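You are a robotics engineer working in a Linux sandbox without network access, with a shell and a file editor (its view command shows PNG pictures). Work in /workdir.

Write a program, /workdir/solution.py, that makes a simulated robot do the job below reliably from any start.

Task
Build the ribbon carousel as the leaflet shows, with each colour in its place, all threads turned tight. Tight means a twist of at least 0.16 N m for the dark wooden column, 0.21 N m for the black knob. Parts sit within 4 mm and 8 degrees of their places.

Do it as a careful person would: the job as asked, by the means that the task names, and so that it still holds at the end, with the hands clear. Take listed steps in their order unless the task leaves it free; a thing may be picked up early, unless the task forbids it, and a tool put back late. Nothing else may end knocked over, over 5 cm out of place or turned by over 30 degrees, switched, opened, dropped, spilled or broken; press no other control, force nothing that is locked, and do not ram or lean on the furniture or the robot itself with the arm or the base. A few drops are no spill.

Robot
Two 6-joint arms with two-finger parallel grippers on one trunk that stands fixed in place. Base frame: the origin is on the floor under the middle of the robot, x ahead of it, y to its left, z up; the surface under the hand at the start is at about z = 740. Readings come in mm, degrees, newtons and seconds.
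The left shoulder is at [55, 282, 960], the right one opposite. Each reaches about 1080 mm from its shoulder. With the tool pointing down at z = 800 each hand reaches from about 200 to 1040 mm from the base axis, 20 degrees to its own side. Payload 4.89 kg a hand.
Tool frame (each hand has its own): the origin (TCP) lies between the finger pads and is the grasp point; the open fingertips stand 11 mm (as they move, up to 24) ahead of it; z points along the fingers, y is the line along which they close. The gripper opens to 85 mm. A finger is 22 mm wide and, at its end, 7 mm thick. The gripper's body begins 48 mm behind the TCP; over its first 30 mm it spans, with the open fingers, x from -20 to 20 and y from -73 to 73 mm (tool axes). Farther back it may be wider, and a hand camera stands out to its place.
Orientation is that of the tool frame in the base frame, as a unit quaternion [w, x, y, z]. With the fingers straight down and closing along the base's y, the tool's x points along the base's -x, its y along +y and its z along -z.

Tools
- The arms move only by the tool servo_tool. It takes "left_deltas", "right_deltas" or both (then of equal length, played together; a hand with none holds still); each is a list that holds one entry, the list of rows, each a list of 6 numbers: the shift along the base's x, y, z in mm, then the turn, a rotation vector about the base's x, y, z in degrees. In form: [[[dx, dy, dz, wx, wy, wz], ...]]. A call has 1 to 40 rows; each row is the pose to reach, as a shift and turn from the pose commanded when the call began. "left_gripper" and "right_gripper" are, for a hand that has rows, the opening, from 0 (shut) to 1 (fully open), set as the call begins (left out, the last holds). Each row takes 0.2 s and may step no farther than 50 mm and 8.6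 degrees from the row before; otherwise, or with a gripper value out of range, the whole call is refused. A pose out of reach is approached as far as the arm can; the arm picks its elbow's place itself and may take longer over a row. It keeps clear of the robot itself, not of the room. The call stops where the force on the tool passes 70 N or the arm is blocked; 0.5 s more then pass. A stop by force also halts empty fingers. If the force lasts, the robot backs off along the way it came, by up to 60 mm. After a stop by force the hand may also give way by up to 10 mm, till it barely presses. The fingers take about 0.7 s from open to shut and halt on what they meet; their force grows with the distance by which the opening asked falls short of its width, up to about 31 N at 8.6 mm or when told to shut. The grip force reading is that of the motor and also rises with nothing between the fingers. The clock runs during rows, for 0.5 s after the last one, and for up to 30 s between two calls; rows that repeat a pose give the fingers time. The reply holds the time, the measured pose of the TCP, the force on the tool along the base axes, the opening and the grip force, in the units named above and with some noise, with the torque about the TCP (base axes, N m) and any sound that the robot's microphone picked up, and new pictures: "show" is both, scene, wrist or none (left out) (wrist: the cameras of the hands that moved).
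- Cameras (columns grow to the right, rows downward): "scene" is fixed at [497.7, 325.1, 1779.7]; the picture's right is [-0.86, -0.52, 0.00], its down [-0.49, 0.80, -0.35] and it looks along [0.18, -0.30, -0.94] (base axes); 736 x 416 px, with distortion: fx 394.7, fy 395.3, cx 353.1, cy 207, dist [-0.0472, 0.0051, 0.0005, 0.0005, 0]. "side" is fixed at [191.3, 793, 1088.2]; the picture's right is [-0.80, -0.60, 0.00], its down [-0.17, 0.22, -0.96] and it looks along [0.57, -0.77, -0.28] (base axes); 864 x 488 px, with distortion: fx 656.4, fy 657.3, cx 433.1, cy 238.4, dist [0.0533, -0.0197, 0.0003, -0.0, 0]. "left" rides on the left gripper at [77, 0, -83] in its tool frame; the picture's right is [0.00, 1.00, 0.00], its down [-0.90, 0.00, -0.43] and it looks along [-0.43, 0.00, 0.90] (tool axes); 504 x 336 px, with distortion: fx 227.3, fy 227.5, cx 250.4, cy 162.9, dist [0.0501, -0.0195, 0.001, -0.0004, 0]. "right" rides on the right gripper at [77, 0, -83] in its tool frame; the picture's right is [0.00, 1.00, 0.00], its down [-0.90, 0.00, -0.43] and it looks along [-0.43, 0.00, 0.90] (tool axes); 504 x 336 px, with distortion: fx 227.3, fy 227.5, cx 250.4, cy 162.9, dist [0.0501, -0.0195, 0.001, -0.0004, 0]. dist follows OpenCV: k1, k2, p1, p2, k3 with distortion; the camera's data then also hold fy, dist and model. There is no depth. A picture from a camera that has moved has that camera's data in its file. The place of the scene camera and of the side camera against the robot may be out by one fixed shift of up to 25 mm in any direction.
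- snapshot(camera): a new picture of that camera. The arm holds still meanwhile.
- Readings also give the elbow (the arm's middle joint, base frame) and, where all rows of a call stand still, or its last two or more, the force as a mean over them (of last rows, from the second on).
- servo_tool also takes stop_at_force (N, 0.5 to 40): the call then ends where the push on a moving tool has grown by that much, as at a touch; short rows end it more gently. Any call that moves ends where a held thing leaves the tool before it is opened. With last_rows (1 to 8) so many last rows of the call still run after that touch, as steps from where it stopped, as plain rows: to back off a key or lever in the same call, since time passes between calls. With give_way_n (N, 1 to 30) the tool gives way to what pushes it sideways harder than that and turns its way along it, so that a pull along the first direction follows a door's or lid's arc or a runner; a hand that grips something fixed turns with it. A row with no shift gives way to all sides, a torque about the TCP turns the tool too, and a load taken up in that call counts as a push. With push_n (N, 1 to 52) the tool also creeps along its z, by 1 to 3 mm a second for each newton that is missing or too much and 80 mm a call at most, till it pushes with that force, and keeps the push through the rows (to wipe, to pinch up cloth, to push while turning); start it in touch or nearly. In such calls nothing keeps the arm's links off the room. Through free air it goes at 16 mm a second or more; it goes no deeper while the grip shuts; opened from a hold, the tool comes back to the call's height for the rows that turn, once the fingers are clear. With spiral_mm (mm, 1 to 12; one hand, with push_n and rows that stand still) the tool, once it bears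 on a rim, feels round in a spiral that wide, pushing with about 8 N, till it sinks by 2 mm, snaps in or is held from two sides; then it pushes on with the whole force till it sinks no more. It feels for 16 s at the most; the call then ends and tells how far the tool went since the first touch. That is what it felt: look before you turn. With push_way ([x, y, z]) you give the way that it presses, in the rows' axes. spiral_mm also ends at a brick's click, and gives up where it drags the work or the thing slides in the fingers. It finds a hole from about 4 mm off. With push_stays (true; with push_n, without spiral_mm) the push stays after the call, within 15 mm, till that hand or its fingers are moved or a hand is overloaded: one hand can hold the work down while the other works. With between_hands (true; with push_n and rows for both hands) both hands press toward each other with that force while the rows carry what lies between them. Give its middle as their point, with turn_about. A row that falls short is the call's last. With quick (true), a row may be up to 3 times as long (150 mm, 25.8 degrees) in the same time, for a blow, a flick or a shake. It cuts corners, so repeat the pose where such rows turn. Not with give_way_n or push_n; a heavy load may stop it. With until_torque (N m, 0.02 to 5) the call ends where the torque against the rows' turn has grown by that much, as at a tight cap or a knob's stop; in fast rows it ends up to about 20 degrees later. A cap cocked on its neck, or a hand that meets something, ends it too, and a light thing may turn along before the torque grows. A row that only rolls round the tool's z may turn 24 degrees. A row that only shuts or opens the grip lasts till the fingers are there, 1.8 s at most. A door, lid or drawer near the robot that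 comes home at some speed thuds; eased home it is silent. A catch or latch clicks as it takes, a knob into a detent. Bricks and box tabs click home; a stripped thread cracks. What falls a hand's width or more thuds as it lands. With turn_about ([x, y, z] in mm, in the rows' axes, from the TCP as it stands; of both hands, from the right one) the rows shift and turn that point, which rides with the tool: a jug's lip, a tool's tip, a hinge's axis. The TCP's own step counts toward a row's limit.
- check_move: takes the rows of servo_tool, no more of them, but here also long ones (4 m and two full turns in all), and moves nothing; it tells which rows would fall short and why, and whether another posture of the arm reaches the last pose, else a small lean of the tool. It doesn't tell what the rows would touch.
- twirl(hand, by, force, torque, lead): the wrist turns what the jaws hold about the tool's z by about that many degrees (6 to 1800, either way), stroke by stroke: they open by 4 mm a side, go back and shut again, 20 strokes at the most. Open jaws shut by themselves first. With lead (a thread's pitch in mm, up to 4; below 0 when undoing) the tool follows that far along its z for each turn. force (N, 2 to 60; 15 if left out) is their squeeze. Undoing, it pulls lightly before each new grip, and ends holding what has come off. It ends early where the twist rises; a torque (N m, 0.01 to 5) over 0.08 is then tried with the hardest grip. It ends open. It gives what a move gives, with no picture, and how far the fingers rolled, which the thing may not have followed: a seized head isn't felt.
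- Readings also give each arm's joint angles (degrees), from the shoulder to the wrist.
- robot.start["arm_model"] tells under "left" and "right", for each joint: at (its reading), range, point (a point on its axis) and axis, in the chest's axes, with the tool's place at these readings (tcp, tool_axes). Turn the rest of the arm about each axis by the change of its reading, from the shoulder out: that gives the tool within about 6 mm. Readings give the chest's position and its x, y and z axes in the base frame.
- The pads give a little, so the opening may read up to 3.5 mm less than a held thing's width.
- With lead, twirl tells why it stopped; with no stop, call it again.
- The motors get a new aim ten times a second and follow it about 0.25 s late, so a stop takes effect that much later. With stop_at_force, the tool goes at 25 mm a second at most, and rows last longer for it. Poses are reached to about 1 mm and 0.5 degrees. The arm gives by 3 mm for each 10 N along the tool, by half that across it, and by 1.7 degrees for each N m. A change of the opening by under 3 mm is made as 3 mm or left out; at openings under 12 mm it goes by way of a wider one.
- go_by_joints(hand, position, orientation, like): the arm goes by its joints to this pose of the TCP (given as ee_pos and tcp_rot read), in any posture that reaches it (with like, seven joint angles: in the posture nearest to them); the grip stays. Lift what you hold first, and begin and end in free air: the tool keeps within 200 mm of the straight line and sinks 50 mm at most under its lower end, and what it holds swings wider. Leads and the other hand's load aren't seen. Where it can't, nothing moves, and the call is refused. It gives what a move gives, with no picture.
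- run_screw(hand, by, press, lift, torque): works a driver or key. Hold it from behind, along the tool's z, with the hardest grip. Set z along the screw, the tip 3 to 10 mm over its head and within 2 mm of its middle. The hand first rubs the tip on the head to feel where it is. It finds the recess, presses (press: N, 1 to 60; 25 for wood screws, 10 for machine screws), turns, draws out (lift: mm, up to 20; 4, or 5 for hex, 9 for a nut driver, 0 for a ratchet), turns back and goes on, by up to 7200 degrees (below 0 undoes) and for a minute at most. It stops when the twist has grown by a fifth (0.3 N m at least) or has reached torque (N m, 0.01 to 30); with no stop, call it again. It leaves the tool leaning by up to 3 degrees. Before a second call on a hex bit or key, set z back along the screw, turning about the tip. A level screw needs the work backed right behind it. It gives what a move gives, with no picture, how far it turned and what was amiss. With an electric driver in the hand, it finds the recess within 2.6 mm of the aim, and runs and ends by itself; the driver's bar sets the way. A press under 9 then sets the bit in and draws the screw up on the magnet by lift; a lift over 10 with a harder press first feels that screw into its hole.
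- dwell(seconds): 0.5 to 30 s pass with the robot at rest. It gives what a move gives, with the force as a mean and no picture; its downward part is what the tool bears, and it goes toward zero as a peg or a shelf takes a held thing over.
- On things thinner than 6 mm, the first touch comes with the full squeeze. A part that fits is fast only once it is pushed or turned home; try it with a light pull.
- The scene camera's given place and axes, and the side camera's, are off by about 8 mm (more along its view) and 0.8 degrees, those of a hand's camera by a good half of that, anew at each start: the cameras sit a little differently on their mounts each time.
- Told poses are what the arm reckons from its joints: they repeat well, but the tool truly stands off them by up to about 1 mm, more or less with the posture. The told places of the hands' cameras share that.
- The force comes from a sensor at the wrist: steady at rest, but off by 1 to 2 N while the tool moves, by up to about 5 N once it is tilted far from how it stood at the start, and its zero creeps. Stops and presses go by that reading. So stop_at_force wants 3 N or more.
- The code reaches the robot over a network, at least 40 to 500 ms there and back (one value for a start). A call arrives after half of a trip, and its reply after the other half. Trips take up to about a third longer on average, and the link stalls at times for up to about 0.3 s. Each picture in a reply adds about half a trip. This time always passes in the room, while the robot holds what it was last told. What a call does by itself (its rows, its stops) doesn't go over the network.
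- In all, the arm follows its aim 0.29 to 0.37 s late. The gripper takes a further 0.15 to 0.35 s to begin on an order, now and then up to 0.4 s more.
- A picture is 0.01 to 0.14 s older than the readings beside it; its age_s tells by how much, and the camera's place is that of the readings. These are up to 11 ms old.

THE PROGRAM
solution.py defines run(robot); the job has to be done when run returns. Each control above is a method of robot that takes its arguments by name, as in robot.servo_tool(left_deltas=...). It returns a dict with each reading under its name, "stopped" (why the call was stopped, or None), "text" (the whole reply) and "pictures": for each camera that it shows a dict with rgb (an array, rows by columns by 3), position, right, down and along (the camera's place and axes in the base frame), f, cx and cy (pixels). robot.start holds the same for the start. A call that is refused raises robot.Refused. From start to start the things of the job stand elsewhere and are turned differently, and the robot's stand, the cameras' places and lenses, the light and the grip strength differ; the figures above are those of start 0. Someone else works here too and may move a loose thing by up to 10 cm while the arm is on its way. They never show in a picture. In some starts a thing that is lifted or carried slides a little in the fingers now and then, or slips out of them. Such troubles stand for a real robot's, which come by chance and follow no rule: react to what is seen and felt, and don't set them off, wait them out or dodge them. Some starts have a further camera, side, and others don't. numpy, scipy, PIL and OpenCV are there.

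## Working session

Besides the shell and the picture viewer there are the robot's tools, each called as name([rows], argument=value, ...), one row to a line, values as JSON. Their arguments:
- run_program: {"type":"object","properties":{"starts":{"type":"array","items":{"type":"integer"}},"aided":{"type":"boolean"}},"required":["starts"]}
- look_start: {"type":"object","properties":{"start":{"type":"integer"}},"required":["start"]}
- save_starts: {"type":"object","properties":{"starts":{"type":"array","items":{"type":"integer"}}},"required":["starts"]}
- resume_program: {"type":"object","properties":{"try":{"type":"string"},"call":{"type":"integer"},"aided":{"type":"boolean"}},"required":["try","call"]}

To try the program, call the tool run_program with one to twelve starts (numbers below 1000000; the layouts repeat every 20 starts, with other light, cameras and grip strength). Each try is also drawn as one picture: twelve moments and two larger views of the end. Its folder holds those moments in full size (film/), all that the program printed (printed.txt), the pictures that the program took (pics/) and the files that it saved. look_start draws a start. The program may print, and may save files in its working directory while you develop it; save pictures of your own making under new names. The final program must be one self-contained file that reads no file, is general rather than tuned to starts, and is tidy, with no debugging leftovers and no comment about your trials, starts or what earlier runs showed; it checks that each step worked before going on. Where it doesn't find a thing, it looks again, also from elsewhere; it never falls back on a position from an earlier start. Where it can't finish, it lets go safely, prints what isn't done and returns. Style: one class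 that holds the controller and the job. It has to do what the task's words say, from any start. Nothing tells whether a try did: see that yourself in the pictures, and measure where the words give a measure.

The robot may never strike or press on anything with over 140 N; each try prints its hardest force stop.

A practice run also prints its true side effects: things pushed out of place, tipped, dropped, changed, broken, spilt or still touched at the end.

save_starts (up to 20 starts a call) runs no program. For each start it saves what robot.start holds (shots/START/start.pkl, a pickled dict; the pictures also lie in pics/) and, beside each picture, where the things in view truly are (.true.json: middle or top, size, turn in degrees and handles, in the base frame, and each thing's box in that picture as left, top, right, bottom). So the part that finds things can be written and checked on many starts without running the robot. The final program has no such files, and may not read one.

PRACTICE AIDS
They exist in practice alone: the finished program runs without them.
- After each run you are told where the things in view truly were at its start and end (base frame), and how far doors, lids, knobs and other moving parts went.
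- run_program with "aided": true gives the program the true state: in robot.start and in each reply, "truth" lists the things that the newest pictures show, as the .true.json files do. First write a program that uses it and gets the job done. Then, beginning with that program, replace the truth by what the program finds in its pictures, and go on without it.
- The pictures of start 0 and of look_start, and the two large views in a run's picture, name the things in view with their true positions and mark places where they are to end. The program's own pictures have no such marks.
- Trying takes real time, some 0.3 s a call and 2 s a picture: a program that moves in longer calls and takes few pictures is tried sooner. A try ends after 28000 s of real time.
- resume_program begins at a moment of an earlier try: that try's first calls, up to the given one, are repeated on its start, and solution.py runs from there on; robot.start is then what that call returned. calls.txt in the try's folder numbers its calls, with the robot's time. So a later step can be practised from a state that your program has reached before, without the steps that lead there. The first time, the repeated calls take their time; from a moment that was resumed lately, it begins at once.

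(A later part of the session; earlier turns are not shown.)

run_program(starts=[188,189,190,191,192,193,194,195,196,197,198,199])

```text
start 188: the program ran to its end; ended at 1295 s after 679 calls; force stops 0; side effects: none; picture: runs/037_start188/film.png
truly, at the start (base frame, mm): carousel foot middle [776.0, 83.0, 758.0], turned -93.0 degrees; wooden spindle middle [639.0, -288.0, 807.0], turned -92.0 degrees; wooden spindle middle [714.0, -290.0, 807.0], turned -92.0 degrees; wooden spindle middle [789.0, -293.0, 807.0], turned -92.0 degrees; purple ribbon spool middle [647.0, 374.0, 767.0], turned 59.0 degrees; yellow ribbon spool middle [840.0, 505.0, 765.0], turned -97.0 degrees; red ribbon spool middle [739.0, 327.0, 761.0], turned -98.0 degrees; teal ribbon spool middle [656.0, 474.0, 760.0], turned -79.0 degrees; pink ribbon spool middle [735.0, 508.0, 756.0], turned -61.0 degrees; blue ribbon spool middle [746.0, 413.0, 761.0], turned -88.0 degrees; orange ribbon spool middle [828.0, 389.0, 760.0], turned -24.0 degrees; green ribbon spool middle [651.0, 278.0, 755.0], turned -122.0 degrees; three-armed cover middle [851.0, -169.0, 760.0], turned -92.0 degrees; dark wooden column middle [701.0, -210.0, 808.0], turned -92.0 degrees; black knob middle [853.0, -302.0, 758.0], turned 26.0 degrees; ribbon spool board middle [746.0, 413.0, 743.0], turned -88.0 degrees
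truly, at the end (base frame, mm): carousel foot middle [776.0, 83.0, 758.0], turned -94.0 degrees; wooden spindle middle [746.0, 39.0, 821.0], turned -90.0 degrees; wooden spindle middle [830.0, 80.0, 821.0], turned -95.0 degrees; wooden spindle middle [752.0, 132.0, 821.0], turned -107.0 degrees; purple ribbon spool middle [830.0, 80.0, 797.0], turned 55.0 degrees; yellow ribbon spool middle [830.0, 81.0, 837.0], turned -101.0 degrees; red ribbon spool middle [753.0, 132.0, 791.0], turned -135.0 degrees; teal ribbon spool middle [753.0, 132.0, 820.0], turned -113.0 degrees; pink ribbon spool middle [753.0, 132.0, 844.0], turned -90.0 degrees; blue ribbon spool middle [746.0, 39.0, 791.0], turned -77.0 degrees; orange ribbon spool middle [746.0, 39.0, 820.0], turned 2.0 degrees; green ribbon spool middle [746.0, 39.0, 844.0], turned -111.0 degrees; three-armed cover middle [789.0, 82.0, 869.0], turned -94.0 degrees; dark wooden column middle [776.0, 83.0, 823.0], turned -96.0 degrees; black knob middle [776.0, 83.0, 886.0], turned 19.0 degrees; closet door middle [627.0, -616.0, 1056.0], slid to 880.0 (shut 0.0, open 880.0)
truly, parts that move: closet door slides from 0 (shut) to 880 (open) mm: 880 at the start, 880 to 880 on the way, 880 at the end
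Trouble: the left hand did not get where it should.
Trouble: the blue spool left the fingers.
The carousel is built.

start 189: the program ran to its end; ended at 1141 s after 618 calls; force stops 0; side effects: none; picture: runs/037_start189/film.png
truly, at the start (base frame, mm): carousel foot middle [553.0, 93.0, 758.0], turned 16.0 degrees; wooden spindle middle [506.0, -314.0, 807.0], turned -78.0 degrees; wooden spindle middle [579.0, -299.0, 807.0], turned -78.0 degrees; wooden spindle middle [653.0, -283.0, 807.0], turned -78.0 degrees; purple ribbon spool middle [463.0, 492.0, 767.0], turned -105.0 degrees; yellow ribbon spool middle [710.0, 521.0, 765.0], turned -94.0 degrees; red ribbon spool middle [605.0, 333.0, 761.0], turned -90.0 degrees; teal ribbon spool middle [430.0, 416.0, 758.0], turned 164.0 degrees; pink ribbon spool middle [710.0, 326.0, 756.0], turned -3.0 degrees; blue ribbon spool middle [605.0, 415.0, 761.0], turned -90.0 degrees; orange ribbon spool middle [706.0, 452.0, 760.0], turned -176.0 degrees; green ribbon spool middle [461.0, 326.0, 756.0], turned 83.0 degrees; three-armed cover middle [684.0, -149.0, 760.0], turned -78.0 degrees; dark wooden column middle [548.0, -224.0, 808.0], turned -78.0 degrees; black knob middle [475.0, -244.0, 758.0], turned 155.0 degrees; ribbon spool board middle [605.0, 415.0, 743.0], turned -90.0 degrees
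truly, at the end (base frame, mm): carousel foot middle [553.0, 93.0, 758.0], turned 16.0 degrees; wooden spindle middle [516.0, 54.0, 821.0], turned -77.0 degrees; wooden spindle middle [605.0, 80.0, 821.0], turned -77.0 degrees; wooden spindle middle [538.0, 145.0, 821.0], turned -62.0 degrees; purple ribbon spool middle [538.0, 144.0, 797.0], turned -135.0 degrees; yellow ribbon spool middle [539.0, 144.0, 837.0], turned -129.0 degrees; red ribbon spool middle [516.0, 54.0, 791.0], turned -74.0 degrees; teal ribbon spool middle [517.0, 54.0, 820.0], turned 47.0 degrees; pink ribbon spool middle [516.0, 53.0, 844.0], turned -8.0 degrees; blue ribbon spool middle [606.0, 80.0, 791.0], turned -89.0 degrees; orange ribbon spool middle [606.0, 80.0, 820.0], turned 136.0 degrees; green ribbon spool middle [606.0, 80.0, 844.0], turned 85.0 degrees; three-armed cover middle [567.0, 89.0, 869.0], turned -104.0 degrees; dark wooden column middle [553.0, 93.0, 823.0], turned -77.0 degrees; black knob middle [553.0, 93.0, 886.0], turned 155.0 degrees; closet door middle [477.0, -616.0, 1056.0], slid to 880.0 (shut 0.0, open 880.0)
truly, parts that move: closet door slides from 0 (shut) to 880 (open) mm: 880 at the start, 880 to 880 on the way, 880 at the end
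The carousel is built.

start 190: the program ran to its end; ended at 1155 s after 600 calls; force stops 0; side effects: none; picture: runs/037_start190/film.png
truly, at the start (base frame, mm): carousel foot middle [733.0, -63.0, 758.0], turned 16.0 degrees; wooden spindle middle [535.0, -405.0, 807.0], turned -90.0 degrees; wooden spindle middle [610.0, -405.0, 807.0], turned -90.0 degrees; wooden spindle middle [685.0, -405.0, 807.0], turned -90.0 degrees; purple ribbon spool middle [717.0, 452.0, 765.0], turned -96.0 degrees; yellow ribbon spool middle [761.0, 238.0, 765.0], turned 84.0 degrees; red ribbon spool middle [655.0, 233.0, 761.0], turned -90.0 degrees; teal ribbon spool middle [493.0, 362.0, 760.0], turned 172.0 degrees; pink ribbon spool middle [636.0, 403.0, 756.0], turned -117.0 degrees; blue ribbon spool middle [618.0, 315.0, 761.0], turned -11.0 degrees; orange ribbon spool middle [722.0, 317.0, 760.0], turned 22.0 degrees; green ribbon spool middle [505.0, 193.0, 756.0], turned 123.0 degrees; three-armed cover middle [744.0, -280.0, 760.0], turned -90.0 degrees; dark wooden column middle [595.0, -325.0, 808.0], turned -90.0 degrees; black knob middle [623.0, -247.0, 758.0], turned 98.0 degrees; carousel parts board middle [655.0, -315.0, 751.0], turned -90.0 degrees
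truly, at the end (base frame, mm): carousel foot middle [732.0, -63.0, 758.0], turned 16.0 degrees; wooden spindle middle [695.0, -102.0, 821.0], turned -89.0 degrees; wooden spindle middle [785.0, -76.0, 821.0], turned -90.0 degrees; wooden spindle middle [717.0, -11.0, 821.0], turned -77.0 degrees; purple ribbon spool middle [718.0, -11.0, 797.0], turned -155.0 degrees; yellow ribbon spool middle [718.0, -12.0, 837.0], turned 51.0 degrees; red ribbon spool middle [695.0, -102.0, 791.0], turned -74.0 degrees; teal ribbon spool middle [695.0, -103.0, 820.0], turned -172.0 degrees; pink ribbon spool middle [696.0, -102.0, 844.0], turned -116.0 degrees; blue ribbon spool middle [785.0, -76.0, 791.0], turned -12.0 degrees; orange ribbon spool middle [785.0, -76.0, 820.0], turned 22.0 degrees; green ribbon spool middle [784.0, -77.0, 844.0], turned 124.0 degrees; three-armed cover middle [745.0, -67.0, 869.0], turned -104.0 degrees; dark wooden column middle [732.0, -63.0, 823.0], turned -89.0 degrees; black knob middle [732.0, -63.0, 886.0], turned 96.0 degrees; closet door middle [527.0, -716.0, 1056.0], slid to 880.0 (shut 0.0, open 880.0)
truly, parts that move: closet door slides from 0 (shut) to 880 (open) mm: 880 at the start, 880 to 880 on the way, 880 at the end
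The carousel is built.

start 191: the program ran to its end; ended at 1353 s after 644 calls; force stops 0; side effects: none; picture: runs/037_start191/film.png
truly, at the start (base frame, mm): carousel foot middle [678.0, 82.0, 758.0], turned -110.0 degrees; wooden spindle middle [585.0, -305.0, 807.0], turned -90.0 degrees; wooden spindle middle [660.0, -305.0, 807.0], turned -90.0 degrees; wooden spindle middle [735.0, -305.0, 807.0], turned -90.0 degrees; purple ribbon spool middle [565.0, 328.0, 767.0], turned -39.0 degrees; yellow ribbon spool middle [745.0, 511.0, 765.0], turned 28.0 degrees; red ribbon spool middle [664.0, 335.0, 761.0], turned -168.0 degrees; teal ribbon spool middle [572.0, 531.0, 760.0], turned 7.0 degrees; pink ribbon spool middle [803.0, 345.0, 756.0], turned 52.0 degrees; blue ribbon spool middle [716.0, 418.0, 761.0], turned -141.0 degrees; orange ribbon spool middle [788.0, 433.0, 760.0], turned 179.0 degrees; green ribbon spool middle [654.0, 532.0, 756.0], turned 31.0 degrees; three-armed cover middle [794.0, -180.0, 760.0], turned -90.0 degrees; dark wooden column middle [645.0, -225.0, 808.0], turned -90.0 degrees; black knob middle [576.0, -64.0, 755.0], turned -167.0 degrees; carousel parts board middle [705.0, -215.0, 751.0], turned -90.0 degrees
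truly, at the end (base frame, mm): carousel foot middle [678.0, 82.0, 758.0], turned -110.0 degrees; wooden spindle middle [637.0, 48.0, 821.0], turned -95.0 degrees; wooden spindle middle [669.0, 135.0, 821.0], turned -80.0 degrees; wooden spindle middle [729.0, 63.0, 821.0], turned -95.0 degrees; purple ribbon spool middle [729.0, 63.0, 797.0], turned -47.0 degrees; yellow ribbon spool middle [729.0, 63.0, 837.0], turned 22.0 degrees; red ribbon spool middle [669.0, 135.0, 791.0], turned 161.0 degrees; teal ribbon spool middle [669.0, 135.0, 820.0], turned -43.0 degrees; pink ribbon spool middle [669.0, 135.0, 844.0], turned 16.0 degrees; blue ribbon spool middle [636.0, 48.0, 791.0], turned -95.0 degrees; orange ribbon spool middle [637.0, 48.0, 820.0], turned -171.0 degrees; green ribbon spool middle [636.0, 48.0, 844.0], turned 25.0 degrees; three-armed cover middle [676.0, 96.0, 869.0], turned 9.0 degrees; dark wooden column middle [678.0, 82.0, 823.0], turned -95.0 degrees; black knob middle [678.0, 82.0, 886.0], turned 115.0 degrees; closet door middle [577.0, -616.0, 1056.0], slid to 880.0 (shut 0.0, open 880.0)
truly, parts that move: closet door slides from 0 (shut) to 880 (open) mm: 880 at the start, 880 to 880 on the way, 880 at the end
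Trouble: the blue spool has moved.
The carousel is built.

start 192: the program ran to its end; ended at 1316 s after 614 calls; force stops 0; side effects: none; picture: runs/037_start192/film.png
truly, at the start (base frame, mm): carousel foot middle [615.0, 48.0, 758.0], turned -175.0 degrees; wooden spindle middle [522.0, -299.0, 807.0], turned -91.0 degrees; wooden spindle middle [597.0, -300.0, 807.0], turned -91.0 degrees; wooden spindle middle [672.0, -302.0, 807.0], turned -91.0 degrees; purple ribbon spool middle [584.0, 433.0, 767.0], turned -95.0 degrees; yellow ribbon spool middle [764.0, 510.0, 765.0], turned -123.0 degrees; red ribbon spool middle [607.0, 329.0, 761.0], turned 140.0 degrees; teal ribbon spool middle [544.0, 533.0, 760.0], turned 2.0 degrees; pink ribbon spool middle [652.0, 483.0, 756.0], turned -177.0 degrees; blue ribbon spool middle [655.0, 415.0, 761.0], turned -90.0 degrees; orange ribbon spool middle [730.0, 361.0, 760.0], turned 47.0 degrees; green ribbon spool middle [509.0, 335.0, 756.0], turned -86.0 degrees; three-armed cover middle [733.0, -178.0, 760.0], turned -91.0 degrees; dark wooden column middle [584.0, -220.0, 808.0], turned -91.0 degrees; black knob middle [567.0, -169.0, 758.0], turned 43.0 degrees; ribbon spool board middle [655.0, 415.0, 743.0], turned -90.0 degrees
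truly, at the end (base frame, mm): carousel foot middle [615.0, 48.0, 758.0], turned -177.0 degrees; wooden spindle middle [618.0, -6.0, 821.0], turned -92.0 degrees; wooden spindle middle [660.0, 78.0, 821.0], turned -78.0 degrees; wooden spindle middle [567.0, 72.0, 821.0], turned -88.0 degrees; purple ribbon spool middle [617.0, -6.0, 797.0], turned -138.0 degrees; yellow ribbon spool middle [619.0, -6.0, 837.0], turned -164.0 degrees; red ribbon spool middle [660.0, 78.0, 791.0], turned 140.0 degrees; teal ribbon spool middle [660.0, 79.0, 820.0], turned 6.0 degrees; pink ribbon spool middle [660.0, 79.0, 844.0], turned -173.0 degrees; blue ribbon spool middle [566.0, 72.0, 791.0], turned -42.0 degrees; orange ribbon spool middle [567.0, 73.0, 820.0], turned 50.0 degrees; green ribbon spool middle [567.0, 73.0, 844.0], turned -82.0 degrees; three-armed cover middle [627.0, 56.0, 869.0], turned -57.0 degrees; dark wooden column middle [615.0, 48.0, 823.0], turned -88.0 degrees; black knob middle [615.0, 48.0, 886.0], turned 43.0 degrees; closet door middle [527.0, -616.0, 1056.0], slid to 880.0 (shut 0.0, open 880.0)
truly, parts that move: closet door slides from 0 (shut) to 880 (open) mm: 880 at the start, 880 to 880 on the way, 880 at the end
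The carousel is built.

start 193: the program ran to its end; ended at 1151 s after 615 calls; force stops 0; side effects: none; picture: runs/037_start193/film.png
truly, at the start (base frame, mm): carousel foot middle [664.0, 100.0, 758.0], turned -174.0 degrees; wooden spindle middle [582.0, -271.0, 807.0], turned -95.0 degrees; wooden spindle middle [657.0, -278.0, 807.0], turned -95.0 degrees; wooden spindle middle [732.0, -285.0, 807.0], turned -95.0 degrees; purple ribbon spool middle [543.0, 487.0, 767.0], turned -81.0 degrees; yellow ribbon spool middle [786.0, 494.0, 765.0], turned 101.0 degrees; red ribbon spool middle [665.0, 329.0, 761.0], turned 95.0 degrees; teal ribbon spool middle [626.0, 536.0, 760.0], turned -10.0 degrees; pink ribbon spool middle [705.0, 497.0, 756.0], turned -90.0 degrees; blue ribbon spool middle [669.0, 410.0, 761.0], turned 141.0 degrees; orange ribbon spool middle [817.0, 362.0, 760.0], turned 180.0 degrees; green ribbon spool middle [535.0, 285.0, 755.0], turned 140.0 degrees; three-armed cover middle [802.0, -167.0, 760.0], turned -95.0 degrees; dark wooden column middle [650.0, -197.0, 808.0], turned -95.0 degrees; black knob middle [555.0, -95.0, 758.0], turned 144.0 degrees; carousel parts board middle [710.0, -193.0, 751.0], turned -95.0 degrees
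truly, at the end (base frame, mm): carousel foot middle [664.0, 100.0, 758.0], turned -174.0 degrees; wooden spindle middle [615.0, 122.0, 821.0], turned -92.0 degrees; wooden spindle middle [670.0, 46.0, 821.0], turned -93.0 degrees; wooden spindle middle [708.0, 131.0, 821.0], turned -92.0 degrees; purple ribbon spool middle [670.0, 47.0, 797.0], turned -28.0 degrees; yellow ribbon spool middle [670.0, 46.0, 837.0], turned 62.0 degrees; red ribbon spool middle [708.0, 131.0, 791.0], turned 101.0 degrees; teal ribbon spool middle [709.0, 132.0, 820.0], turned -4.0 degrees; pink ribbon spool middle [708.0, 132.0, 844.0], turned -84.0 degrees; blue ribbon spool middle [615.0, 122.0, 791.0], turned 145.0 degrees; orange ribbon spool middle [615.0, 122.0, 820.0], turned -174.0 degrees; green ribbon spool middle [615.0, 122.0, 844.0], turned 146.0 degrees; three-armed cover middle [676.0, 108.0, 869.0], turned -55.0 degrees; dark wooden column middle [664.0, 100.0, 823.0], turned -89.0 degrees; black knob middle [664.0, 100.0, 886.0], turned 144.0 degrees; closet door middle [577.0, -616.0, 1056.0], slid to 880.0 (shut 0.0, open 880.0)
truly, parts that move: closet door slides from 0 (shut) to 880 (open) mm: 880 at the start, 880 to 880 on the way, 880 at the end
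The carousel is built.

start 194: the program ran to its end; ended at 1222 s after 635 calls; force stops 0; side effects: none; picture: runs/037_start194/film.png
truly, at the start (base frame, mm): carousel foot middle [601.0, 81.0, 758.0], turned -41.0 degrees; wooden spindle middle [539.0, -279.0, 807.0], turned -91.0 degrees; wooden spindle middle [614.0, -281.0, 807.0], turned -91.0 degrees; wooden spindle middle [689.0, -283.0, 807.0], turned -91.0 degrees; purple ribbon spool middle [491.0, 457.0, 767.0], turned 20.0 degrees; yellow ribbon spool middle [742.0, 338.0, 765.0], turned 77.0 degrees; red ribbon spool middle [655.0, 333.0, 761.0], turned -90.0 degrees; teal ribbon spool middle [719.0, 548.0, 759.0], turned -96.0 degrees; pink ribbon spool middle [621.0, 486.0, 756.0], turned -54.0 degrees; blue ribbon spool middle [655.0, 415.0, 761.0], turned -90.0 degrees; orange ribbon spool middle [727.0, 473.0, 760.0], turned -147.0 degrees; green ribbon spool middle [534.0, 285.0, 755.0], turned 115.0 degrees; three-armed cover middle [751.0, -159.0, 760.0], turned -91.0 degrees; dark wooden column middle [601.0, -201.0, 808.0], turned -91.0 degrees; black knob middle [628.0, -102.0, 758.0], turned -5.0 degrees; ribbon spool board middle [655.0, 415.0, 743.0], turned -90.0 degrees
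truly, at the end (base frame, mm): carousel foot middle [601.0, 81.0, 758.0], turned -42.0 degrees; wooden spindle middle [637.0, 121.0, 821.0], turned -97.0 degrees; wooden spindle middle [618.0, 30.0, 821.0], turned -78.0 degrees; wooden spindle middle [548.0, 92.0, 821.0], turned -87.0 degrees; purple ribbon spool middle [637.0, 121.0, 797.0], turned 19.0 degrees; yellow ribbon spool middle [637.0, 121.0, 837.0], turned 81.0 degrees; red ribbon spool middle [548.0, 91.0, 791.0], turned -84.0 degrees; teal ribbon spool middle [548.0, 92.0, 820.0], turned -124.0 degrees; pink ribbon spool middle [549.0, 92.0, 844.0], turned -51.0 degrees; blue ribbon spool middle [618.0, 30.0, 791.0], turned -131.0 degrees; orange ribbon spool middle [619.0, 29.0, 820.0], turned -174.0 degrees; green ribbon spool middle [618.0, 29.0, 844.0], turned 87.0 degrees; three-armed cover middle [611.0, 91.0, 869.0], turned -42.0 degrees; dark wooden column middle [601.0, 81.0, 823.0], turned -92.0 degrees; black knob middle [601.0, 81.0, 886.0], turned -14.0 degrees; closet door middle [527.0, -616.0, 1056.0], slid to 880.0 (shut 0.0, open 880.0)
truly, parts that move: closet door slides from 0 (shut) to 880 (open) mm: 880 at the start, 880 to 880 on the way, 880 at the end
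Trouble: the red spool has moved.
The carousel is built.

start 195: the program ran to its end; ended at 1112 s after 600 calls; force stops 0; side effects: none; picture: runs/037_start195/film.png
truly, at the start (base frame, mm): carousel foot middle [574.0, 104.0, 758.0], turned 53.0 degrees; wooden spindle middle [485.0, -305.0, 807.0], turned -90.0 degrees; wooden spindle middle [560.0, -305.0, 807.0], turned -90.0 degrees; wooden spindle middle [635.0, -305.0, 807.0], turned -90.0 degrees; purple ribbon spool middle [515.0, 407.0, 767.0], turned -80.0 degrees; yellow ribbon spool middle [715.0, 507.0, 765.0], turned -49.0 degrees; red ribbon spool middle [605.0, 333.0, 761.0], turned -90.0 degrees; teal ribbon spool middle [429.0, 317.0, 758.0], turned 71.0 degrees; pink ribbon spool middle [564.0, 503.0, 756.0], turned 82.0 degrees; blue ribbon spool middle [605.0, 415.0, 761.0], turned -90.0 degrees; orange ribbon spool middle [708.0, 383.0, 760.0], turned -169.0 degrees; green ribbon spool middle [500.0, 333.0, 756.0], turned -90.0 degrees; three-armed cover middle [694.0, -180.0, 760.0], turned -90.0 degrees; dark wooden column middle [545.0, -225.0, 808.0], turned -90.0 degrees; black knob middle [717.0, -270.0, 758.0], turned 5.0 degrees; carousel parts board middle [605.0, -215.0, 751.0], turned -90.0 degrees
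truly, at the end (base frame, mm): carousel foot middle [573.0, 104.0, 758.0], turned 53.0 degrees; wooden spindle middle [530.0, 137.0, 821.0], turned -83.0 degrees; wooden spindle middle [567.0, 51.0, 821.0], turned -99.0 degrees; wooden spindle middle [623.0, 125.0, 821.0], turned -100.0 degrees; purple ribbon spool middle [531.0, 137.0, 797.0], turned -86.0 degrees; yellow ribbon spool middle [531.0, 137.0, 837.0], turned -57.0 degrees; red ribbon spool middle [567.0, 51.0, 791.0], turned -52.0 degrees; teal ribbon spool middle [567.0, 50.0, 820.0], turned -10.0 degrees; pink ribbon spool middle [568.0, 51.0, 844.0], turned 113.0 degrees; blue ribbon spool middle [624.0, 125.0, 791.0], turned -82.0 degrees; orange ribbon spool middle [624.0, 125.0, 820.0], turned -162.0 degrees; green ribbon spool middle [623.0, 125.0, 844.0], turned -91.0 degrees; three-armed cover middle [586.0, 110.0, 869.0], turned -66.0 degrees; dark wooden column middle [573.0, 104.0, 823.0], turned -83.0 degrees; black knob middle [573.0, 104.0, 886.0], turned -2.0 degrees; closet door middle [477.0, -616.0, 1056.0], slid to 880.0 (shut 0.0, open 880.0)
truly, parts that move: closet door slides from 0 (shut) to 880 (open) mm: 880 at the start, 880 to 880 on the way, 880 at the end
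The carousel is built.

start 196: the program ran to its end; ended at 1286 s after 631 calls; force stops 0; side effects: none; picture: runs/037_start196/film.png
truly, at the start (base frame, mm): carousel foot middle [773.0, -17.0, 758.0], turned -155.0 degrees; wooden spindle middle [664.0, -394.0, 807.0], turned -85.0 degrees; wooden spindle middle [739.0, -387.0, 807.0], turned -85.0 degrees; wooden spindle middle [814.0, -380.0, 807.0], turned -85.0 degrees; purple ribbon spool middle [582.0, 204.0, 766.0], turned -114.0 degrees; yellow ribbon spool middle [827.0, 404.0, 765.0], turned -175.0 degrees; red ribbon spool middle [755.0, 233.0, 761.0], turned -90.0 degrees; teal ribbon spool middle [582.0, 381.0, 759.0], turned 94.0 degrees; pink ribbon spool middle [697.0, 308.0, 756.0], turned -83.0 degrees; blue ribbon spool middle [823.0, 309.0, 761.0], turned 86.0 degrees; orange ribbon spool middle [848.0, 229.0, 760.0], turned 36.0 degrees; green ribbon spool middle [682.0, 183.0, 755.0], turned 14.0 degrees; three-armed cover middle [861.0, -250.0, 760.0], turned -85.0 degrees; dark wooden column middle [717.0, -309.0, 808.0], turned -85.0 degrees; black knob middle [757.0, -181.0, 758.0], turned -131.0 degrees; carousel parts board middle [776.0, -293.0, 751.0], turned -85.0 degrees
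truly, at the end (base frame, mm): carousel foot middle [771.0, -19.0, 758.0], turned -155.0 degrees; wooden spindle middle [794.0, -67.0, 821.0], turned -103.0 degrees; wooden spindle middle [802.0, 26.0, 821.0], turned -71.0 degrees; wooden spindle middle [717.0, -14.0, 821.0], turned -83.0 degrees; purple ribbon spool middle [794.0, -67.0, 797.0], turned -162.0 degrees; yellow ribbon spool middle [795.0, -67.0, 837.0], turned -105.0 degrees; red ribbon spool middle [802.0, 26.0, 791.0], turned -54.0 degrees; teal ribbon spool middle [802.0, 27.0, 820.0], turned 120.0 degrees; pink ribbon spool middle [802.0, 27.0, 844.0], turned -72.0 degrees; blue ribbon spool middle [718.0, -14.0, 791.0], turned 81.0 degrees; orange ribbon spool middle [718.0, -14.0, 820.0], turned 32.0 degrees; green ribbon spool middle [717.0, -14.0, 844.0], turned 10.0 degrees; three-armed cover middle [779.0, -7.0, 869.0], turned -35.0 degrees; dark wooden column middle [771.0, -19.0, 823.0], turned -89.0 degrees; black knob middle [771.0, -19.0, 886.0], turned -158.0 degrees; closet door middle [627.0, -716.0, 1056.0], slid to 880.0 (shut 0.0, open 880.0)
truly, parts that move: closet door slides from 0 (shut) to 880 (open) mm: 880 at the start, 880 to 880 on the way, 880 at the end
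The carousel is built.

start 197: the program ran to its end; ended at 1245 s after 593 calls; force stops 0; side effects: none; picture: runs/037_start197/film.png
truly, at the start (base frame, mm): carousel foot middle [598.0, 76.0, 758.0], turned 59.0 degrees; wooden spindle middle [548.0, -348.0, 807.0], turned -85.0 degrees; wooden spindle middle [623.0, -341.0, 807.0], turned -85.0 degrees; wooden spindle middle [697.0, -335.0, 807.0], turned -85.0 degrees; purple ribbon spool middle [569.0, 384.0, 767.0], turned 145.0 degrees; yellow ribbon spool middle [723.0, 460.0, 765.0], turned 58.0 degrees; red ribbon spool middle [623.0, 275.0, 761.0], turned -69.0 degrees; teal ribbon spool middle [567.0, 461.0, 760.0], turned 2.0 degrees; pink ribbon spool middle [646.0, 444.0, 756.0], turned -178.0 degrees; blue ribbon spool middle [665.0, 357.0, 761.0], turned -92.0 degrees; orange ribbon spool middle [768.0, 306.0, 760.0], turned 71.0 degrees; green ribbon spool middle [487.0, 259.0, 754.0], turned -118.0 degrees; three-armed cover middle [745.0, -206.0, 760.0], turned -85.0 degrees; dark wooden column middle [601.0, -263.0, 808.0], turned -85.0 degrees; black knob middle [508.0, -141.0, 758.0], turned -22.0 degrees; carousel parts board middle [660.0, -248.0, 751.0], turned -85.0 degrees
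truly, at the end (base frame, mm): carousel foot middle [598.0, 76.0, 758.0], turned 59.0 degrees; wooden spindle middle [552.0, 104.0, 821.0], turned -86.0 degrees; wooden spindle middle [645.0, 102.0, 821.0], turned -80.0 degrees; wooden spindle middle [597.0, 22.0, 821.0], turned -87.0 degrees; purple ribbon spool middle [552.0, 103.0, 797.0], turned 112.0 degrees; yellow ribbon spool middle [553.0, 105.0, 837.0], turned 56.0 degrees; red ribbon spool middle [596.0, 22.0, 791.0], turned -119.0 degrees; teal ribbon spool middle [597.0, 22.0, 820.0], turned -45.0 degrees; pink ribbon spool middle [596.0, 23.0, 844.0], turned -135.0 degrees; blue ribbon spool middle [646.0, 102.0, 791.0], turned -95.0 degrees; orange ribbon spool middle [646.0, 102.0, 820.0], turned 84.0 degrees; green ribbon spool middle [645.0, 103.0, 844.0], turned -120.0 degrees; three-armed cover middle [610.0, 83.0, 869.0], turned -62.0 degrees; dark wooden column middle [598.0, 76.0, 823.0], turned -86.0 degrees; black knob middle [598.0, 76.0, 886.0], turned -26.0 degrees; closet door middle [527.0, -666.0, 1056.0], slid to 880.0 (shut 0.0, open 880.0)
truly, parts that move: closet door slides from 0 (shut) to 880 (open) mm: 880 at the start, 880 to 880 on the way, 880 at the end
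The carousel is built.

start 198: the program ran to its end; ended at 1214 s after 629 calls; force stops 0; side effects: none; picture: runs/037_start198/film.png
truly, at the start (base frame, mm): carousel foot middle [699.0, 93.0, 758.0], turned -110.0 degrees; wooden spindle middle [539.0, -298.0, 807.0], turned -93.0 degrees; wooden spindle middle [614.0, -301.0, 807.0], turned -93.0 degrees; wooden spindle middle [688.0, -305.0, 807.0], turned -93.0 degrees; purple ribbon spool middle [539.0, 460.0, 767.0], turned 2.0 degrees; yellow ribbon spool middle [711.0, 489.0, 765.0], turned 87.0 degrees; red ribbon spool middle [723.0, 325.0, 761.0], turned 3.0 degrees; teal ribbon spool middle [555.0, 526.0, 760.0], turned -92.0 degrees; pink ribbon spool middle [625.0, 527.0, 756.0], turned -160.0 degrees; blue ribbon spool middle [638.0, 420.0, 761.0], turned 69.0 degrees; orange ribbon spool middle [753.0, 416.0, 760.0], turned 136.0 degrees; green ribbon spool middle [565.0, 286.0, 755.0], turned 69.0 degrees; three-armed cover middle [753.0, -183.0, 760.0], turned -93.0 degrees; dark wooden column middle [603.0, -221.0, 808.0], turned -93.0 degrees; black knob middle [489.0, -343.0, 752.0], turned 124.0 degrees; carousel parts board middle [663.0, -214.0, 751.0], turned -93.0 degrees
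truly, at the end (base frame, mm): carousel foot middle [699.0, 92.0, 758.0], turned -110.0 degrees; wooden spindle middle [690.0, 146.0, 821.0], turned -83.0 degrees; wooden spindle middle [658.0, 58.0, 821.0], turned -102.0 degrees; wooden spindle middle [750.0, 74.0, 821.0], turned -99.0 degrees; purple ribbon spool middle [750.0, 74.0, 797.0], turned -32.0 degrees; yellow ribbon spool middle [749.0, 74.0, 837.0], turned 81.0 degrees; red ribbon spool middle [690.0, 146.0, 791.0], turned -47.0 degrees; teal ribbon spool middle [690.0, 146.0, 820.0], turned -142.0 degrees; pink ribbon spool middle [690.0, 146.0, 844.0], turned 165.0 degrees; blue ribbon spool middle [658.0, 58.0, 791.0], turned 67.0 degrees; orange ribbon spool middle [658.0, 58.0, 820.0], turned 145.0 degrees; green ribbon spool middle [658.0, 58.0, 844.0], turned 65.0 degrees; three-armed cover middle [697.0, 106.0, 869.0], turned 9.0 degrees; dark wooden column middle [699.0, 92.0, 823.0], turned -98.0 degrees; black knob middle [699.0, 92.0, 886.0], turned 102.0 degrees; closet door middle [527.0, -616.0, 1056.0], slid to 880.0 (shut 0.0, open 880.0)
truly, parts that move: closet door slides from 0 (shut) to 880 (open) mm: 880 at the start, 880 to 880 on the way, 880 at the end
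The carousel is built.

start 199: the program ran to its end; ended at 1451 s after 679 calls; force stops 0; side effects: none; picture: runs/037_start199/film.png
truly, at the start (base frame, mm): carousel foot middle [627.0, 50.0, 758.0], turned 149.0 degrees; wooden spindle middle [507.0, -326.0, 807.0], turned -86.0 degrees; wooden spindle middle [582.0, -320.0, 807.0], turned -86.0 degrees; wooden spindle middle [657.0, -315.0, 807.0], turned -86.0 degrees; purple ribbon spool middle [526.0, 464.0, 767.0], turned 22.0 degrees; yellow ribbon spool middle [625.0, 373.0, 765.0], turned -90.0 degrees; red ribbon spool middle [705.0, 291.0, 761.0], turned -51.0 degrees; teal ribbon spool middle [444.0, 472.0, 760.0], turned 54.0 degrees; pink ribbon spool middle [605.0, 447.0, 756.0], turned -90.0 degrees; blue ribbon spool middle [585.0, 287.0, 761.0], turned -117.0 degrees; orange ribbon spool middle [702.0, 396.0, 760.0], turned 178.0 degrees; green ribbon spool middle [452.0, 273.0, 756.0], turned 134.0 degrees; three-armed cover middle [706.0, -186.0, 760.0], turned -86.0 degrees; dark wooden column middle [561.0, -242.0, 808.0], turned -86.0 degrees; black knob middle [434.0, -316.0, 755.0], turned 93.0 degrees; ribbon spool board middle [605.0, 365.0, 743.0], turned -90.0 degrees
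truly, at the end (base frame, mm): carousel foot middle [627.0, 51.0, 758.0], turned 148.0 degrees; wooden spindle middle [603.0, 99.0, 821.0], turned -106.0 degrees; wooden spindle middle [681.0, 49.0, 821.0], turned -88.0 degrees; wooden spindle middle [599.0, 5.0, 821.0], turned -72.0 degrees; purple ribbon spool middle [599.0, 5.0, 797.0], turned 32.0 degrees; yellow ribbon spool middle [599.0, 6.0, 837.0], turned -77.0 degrees; red ribbon spool middle [680.0, 50.0, 791.0], turned -52.0 degrees; teal ribbon spool middle [681.0, 49.0, 820.0], turned 51.0 degrees; pink ribbon spool middle [682.0, 49.0, 844.0], turned -93.0 degrees; blue ribbon spool middle [602.0, 99.0, 791.0], turned -148.0 degrees; orange ribbon spool middle [603.0, 99.0, 820.0], turned 145.0 degrees; green ribbon spool middle [603.0, 100.0, 844.0], turned 117.0 degrees; three-armed cover middle [641.0, 50.0, 869.0], turned -93.0 degrees; dark wooden column middle [627.0, 51.0, 823.0], turned -88.0 degrees; black knob middle [627.0, 51.0, 886.0], turned -64.0 degrees; closet door middle [477.0, -666.0, 1056.0], slid to 880.0 (shut 0.0, open 880.0)
truly, parts that move: closet door slides from 0 (shut) to 880 (open) mm: 880 at the start, 880 to 880 on the way, 880 at the end
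The carousel is built.
```

```bash
cd /workdir; ls runs/037_start188; grep -n -iE "left the tool|stopped|blocked|thud" runs/037_start188/calls.txt | cut -c1-230 | head -12; sed -n 2,3p runs/037_start188/calls.txt | cut -c1-200
```

```text
calls.txt
film
film.png
pics
printed.txt
solution.py
2 3.6 s servo_tool
3 4.5 s servo_tool
```

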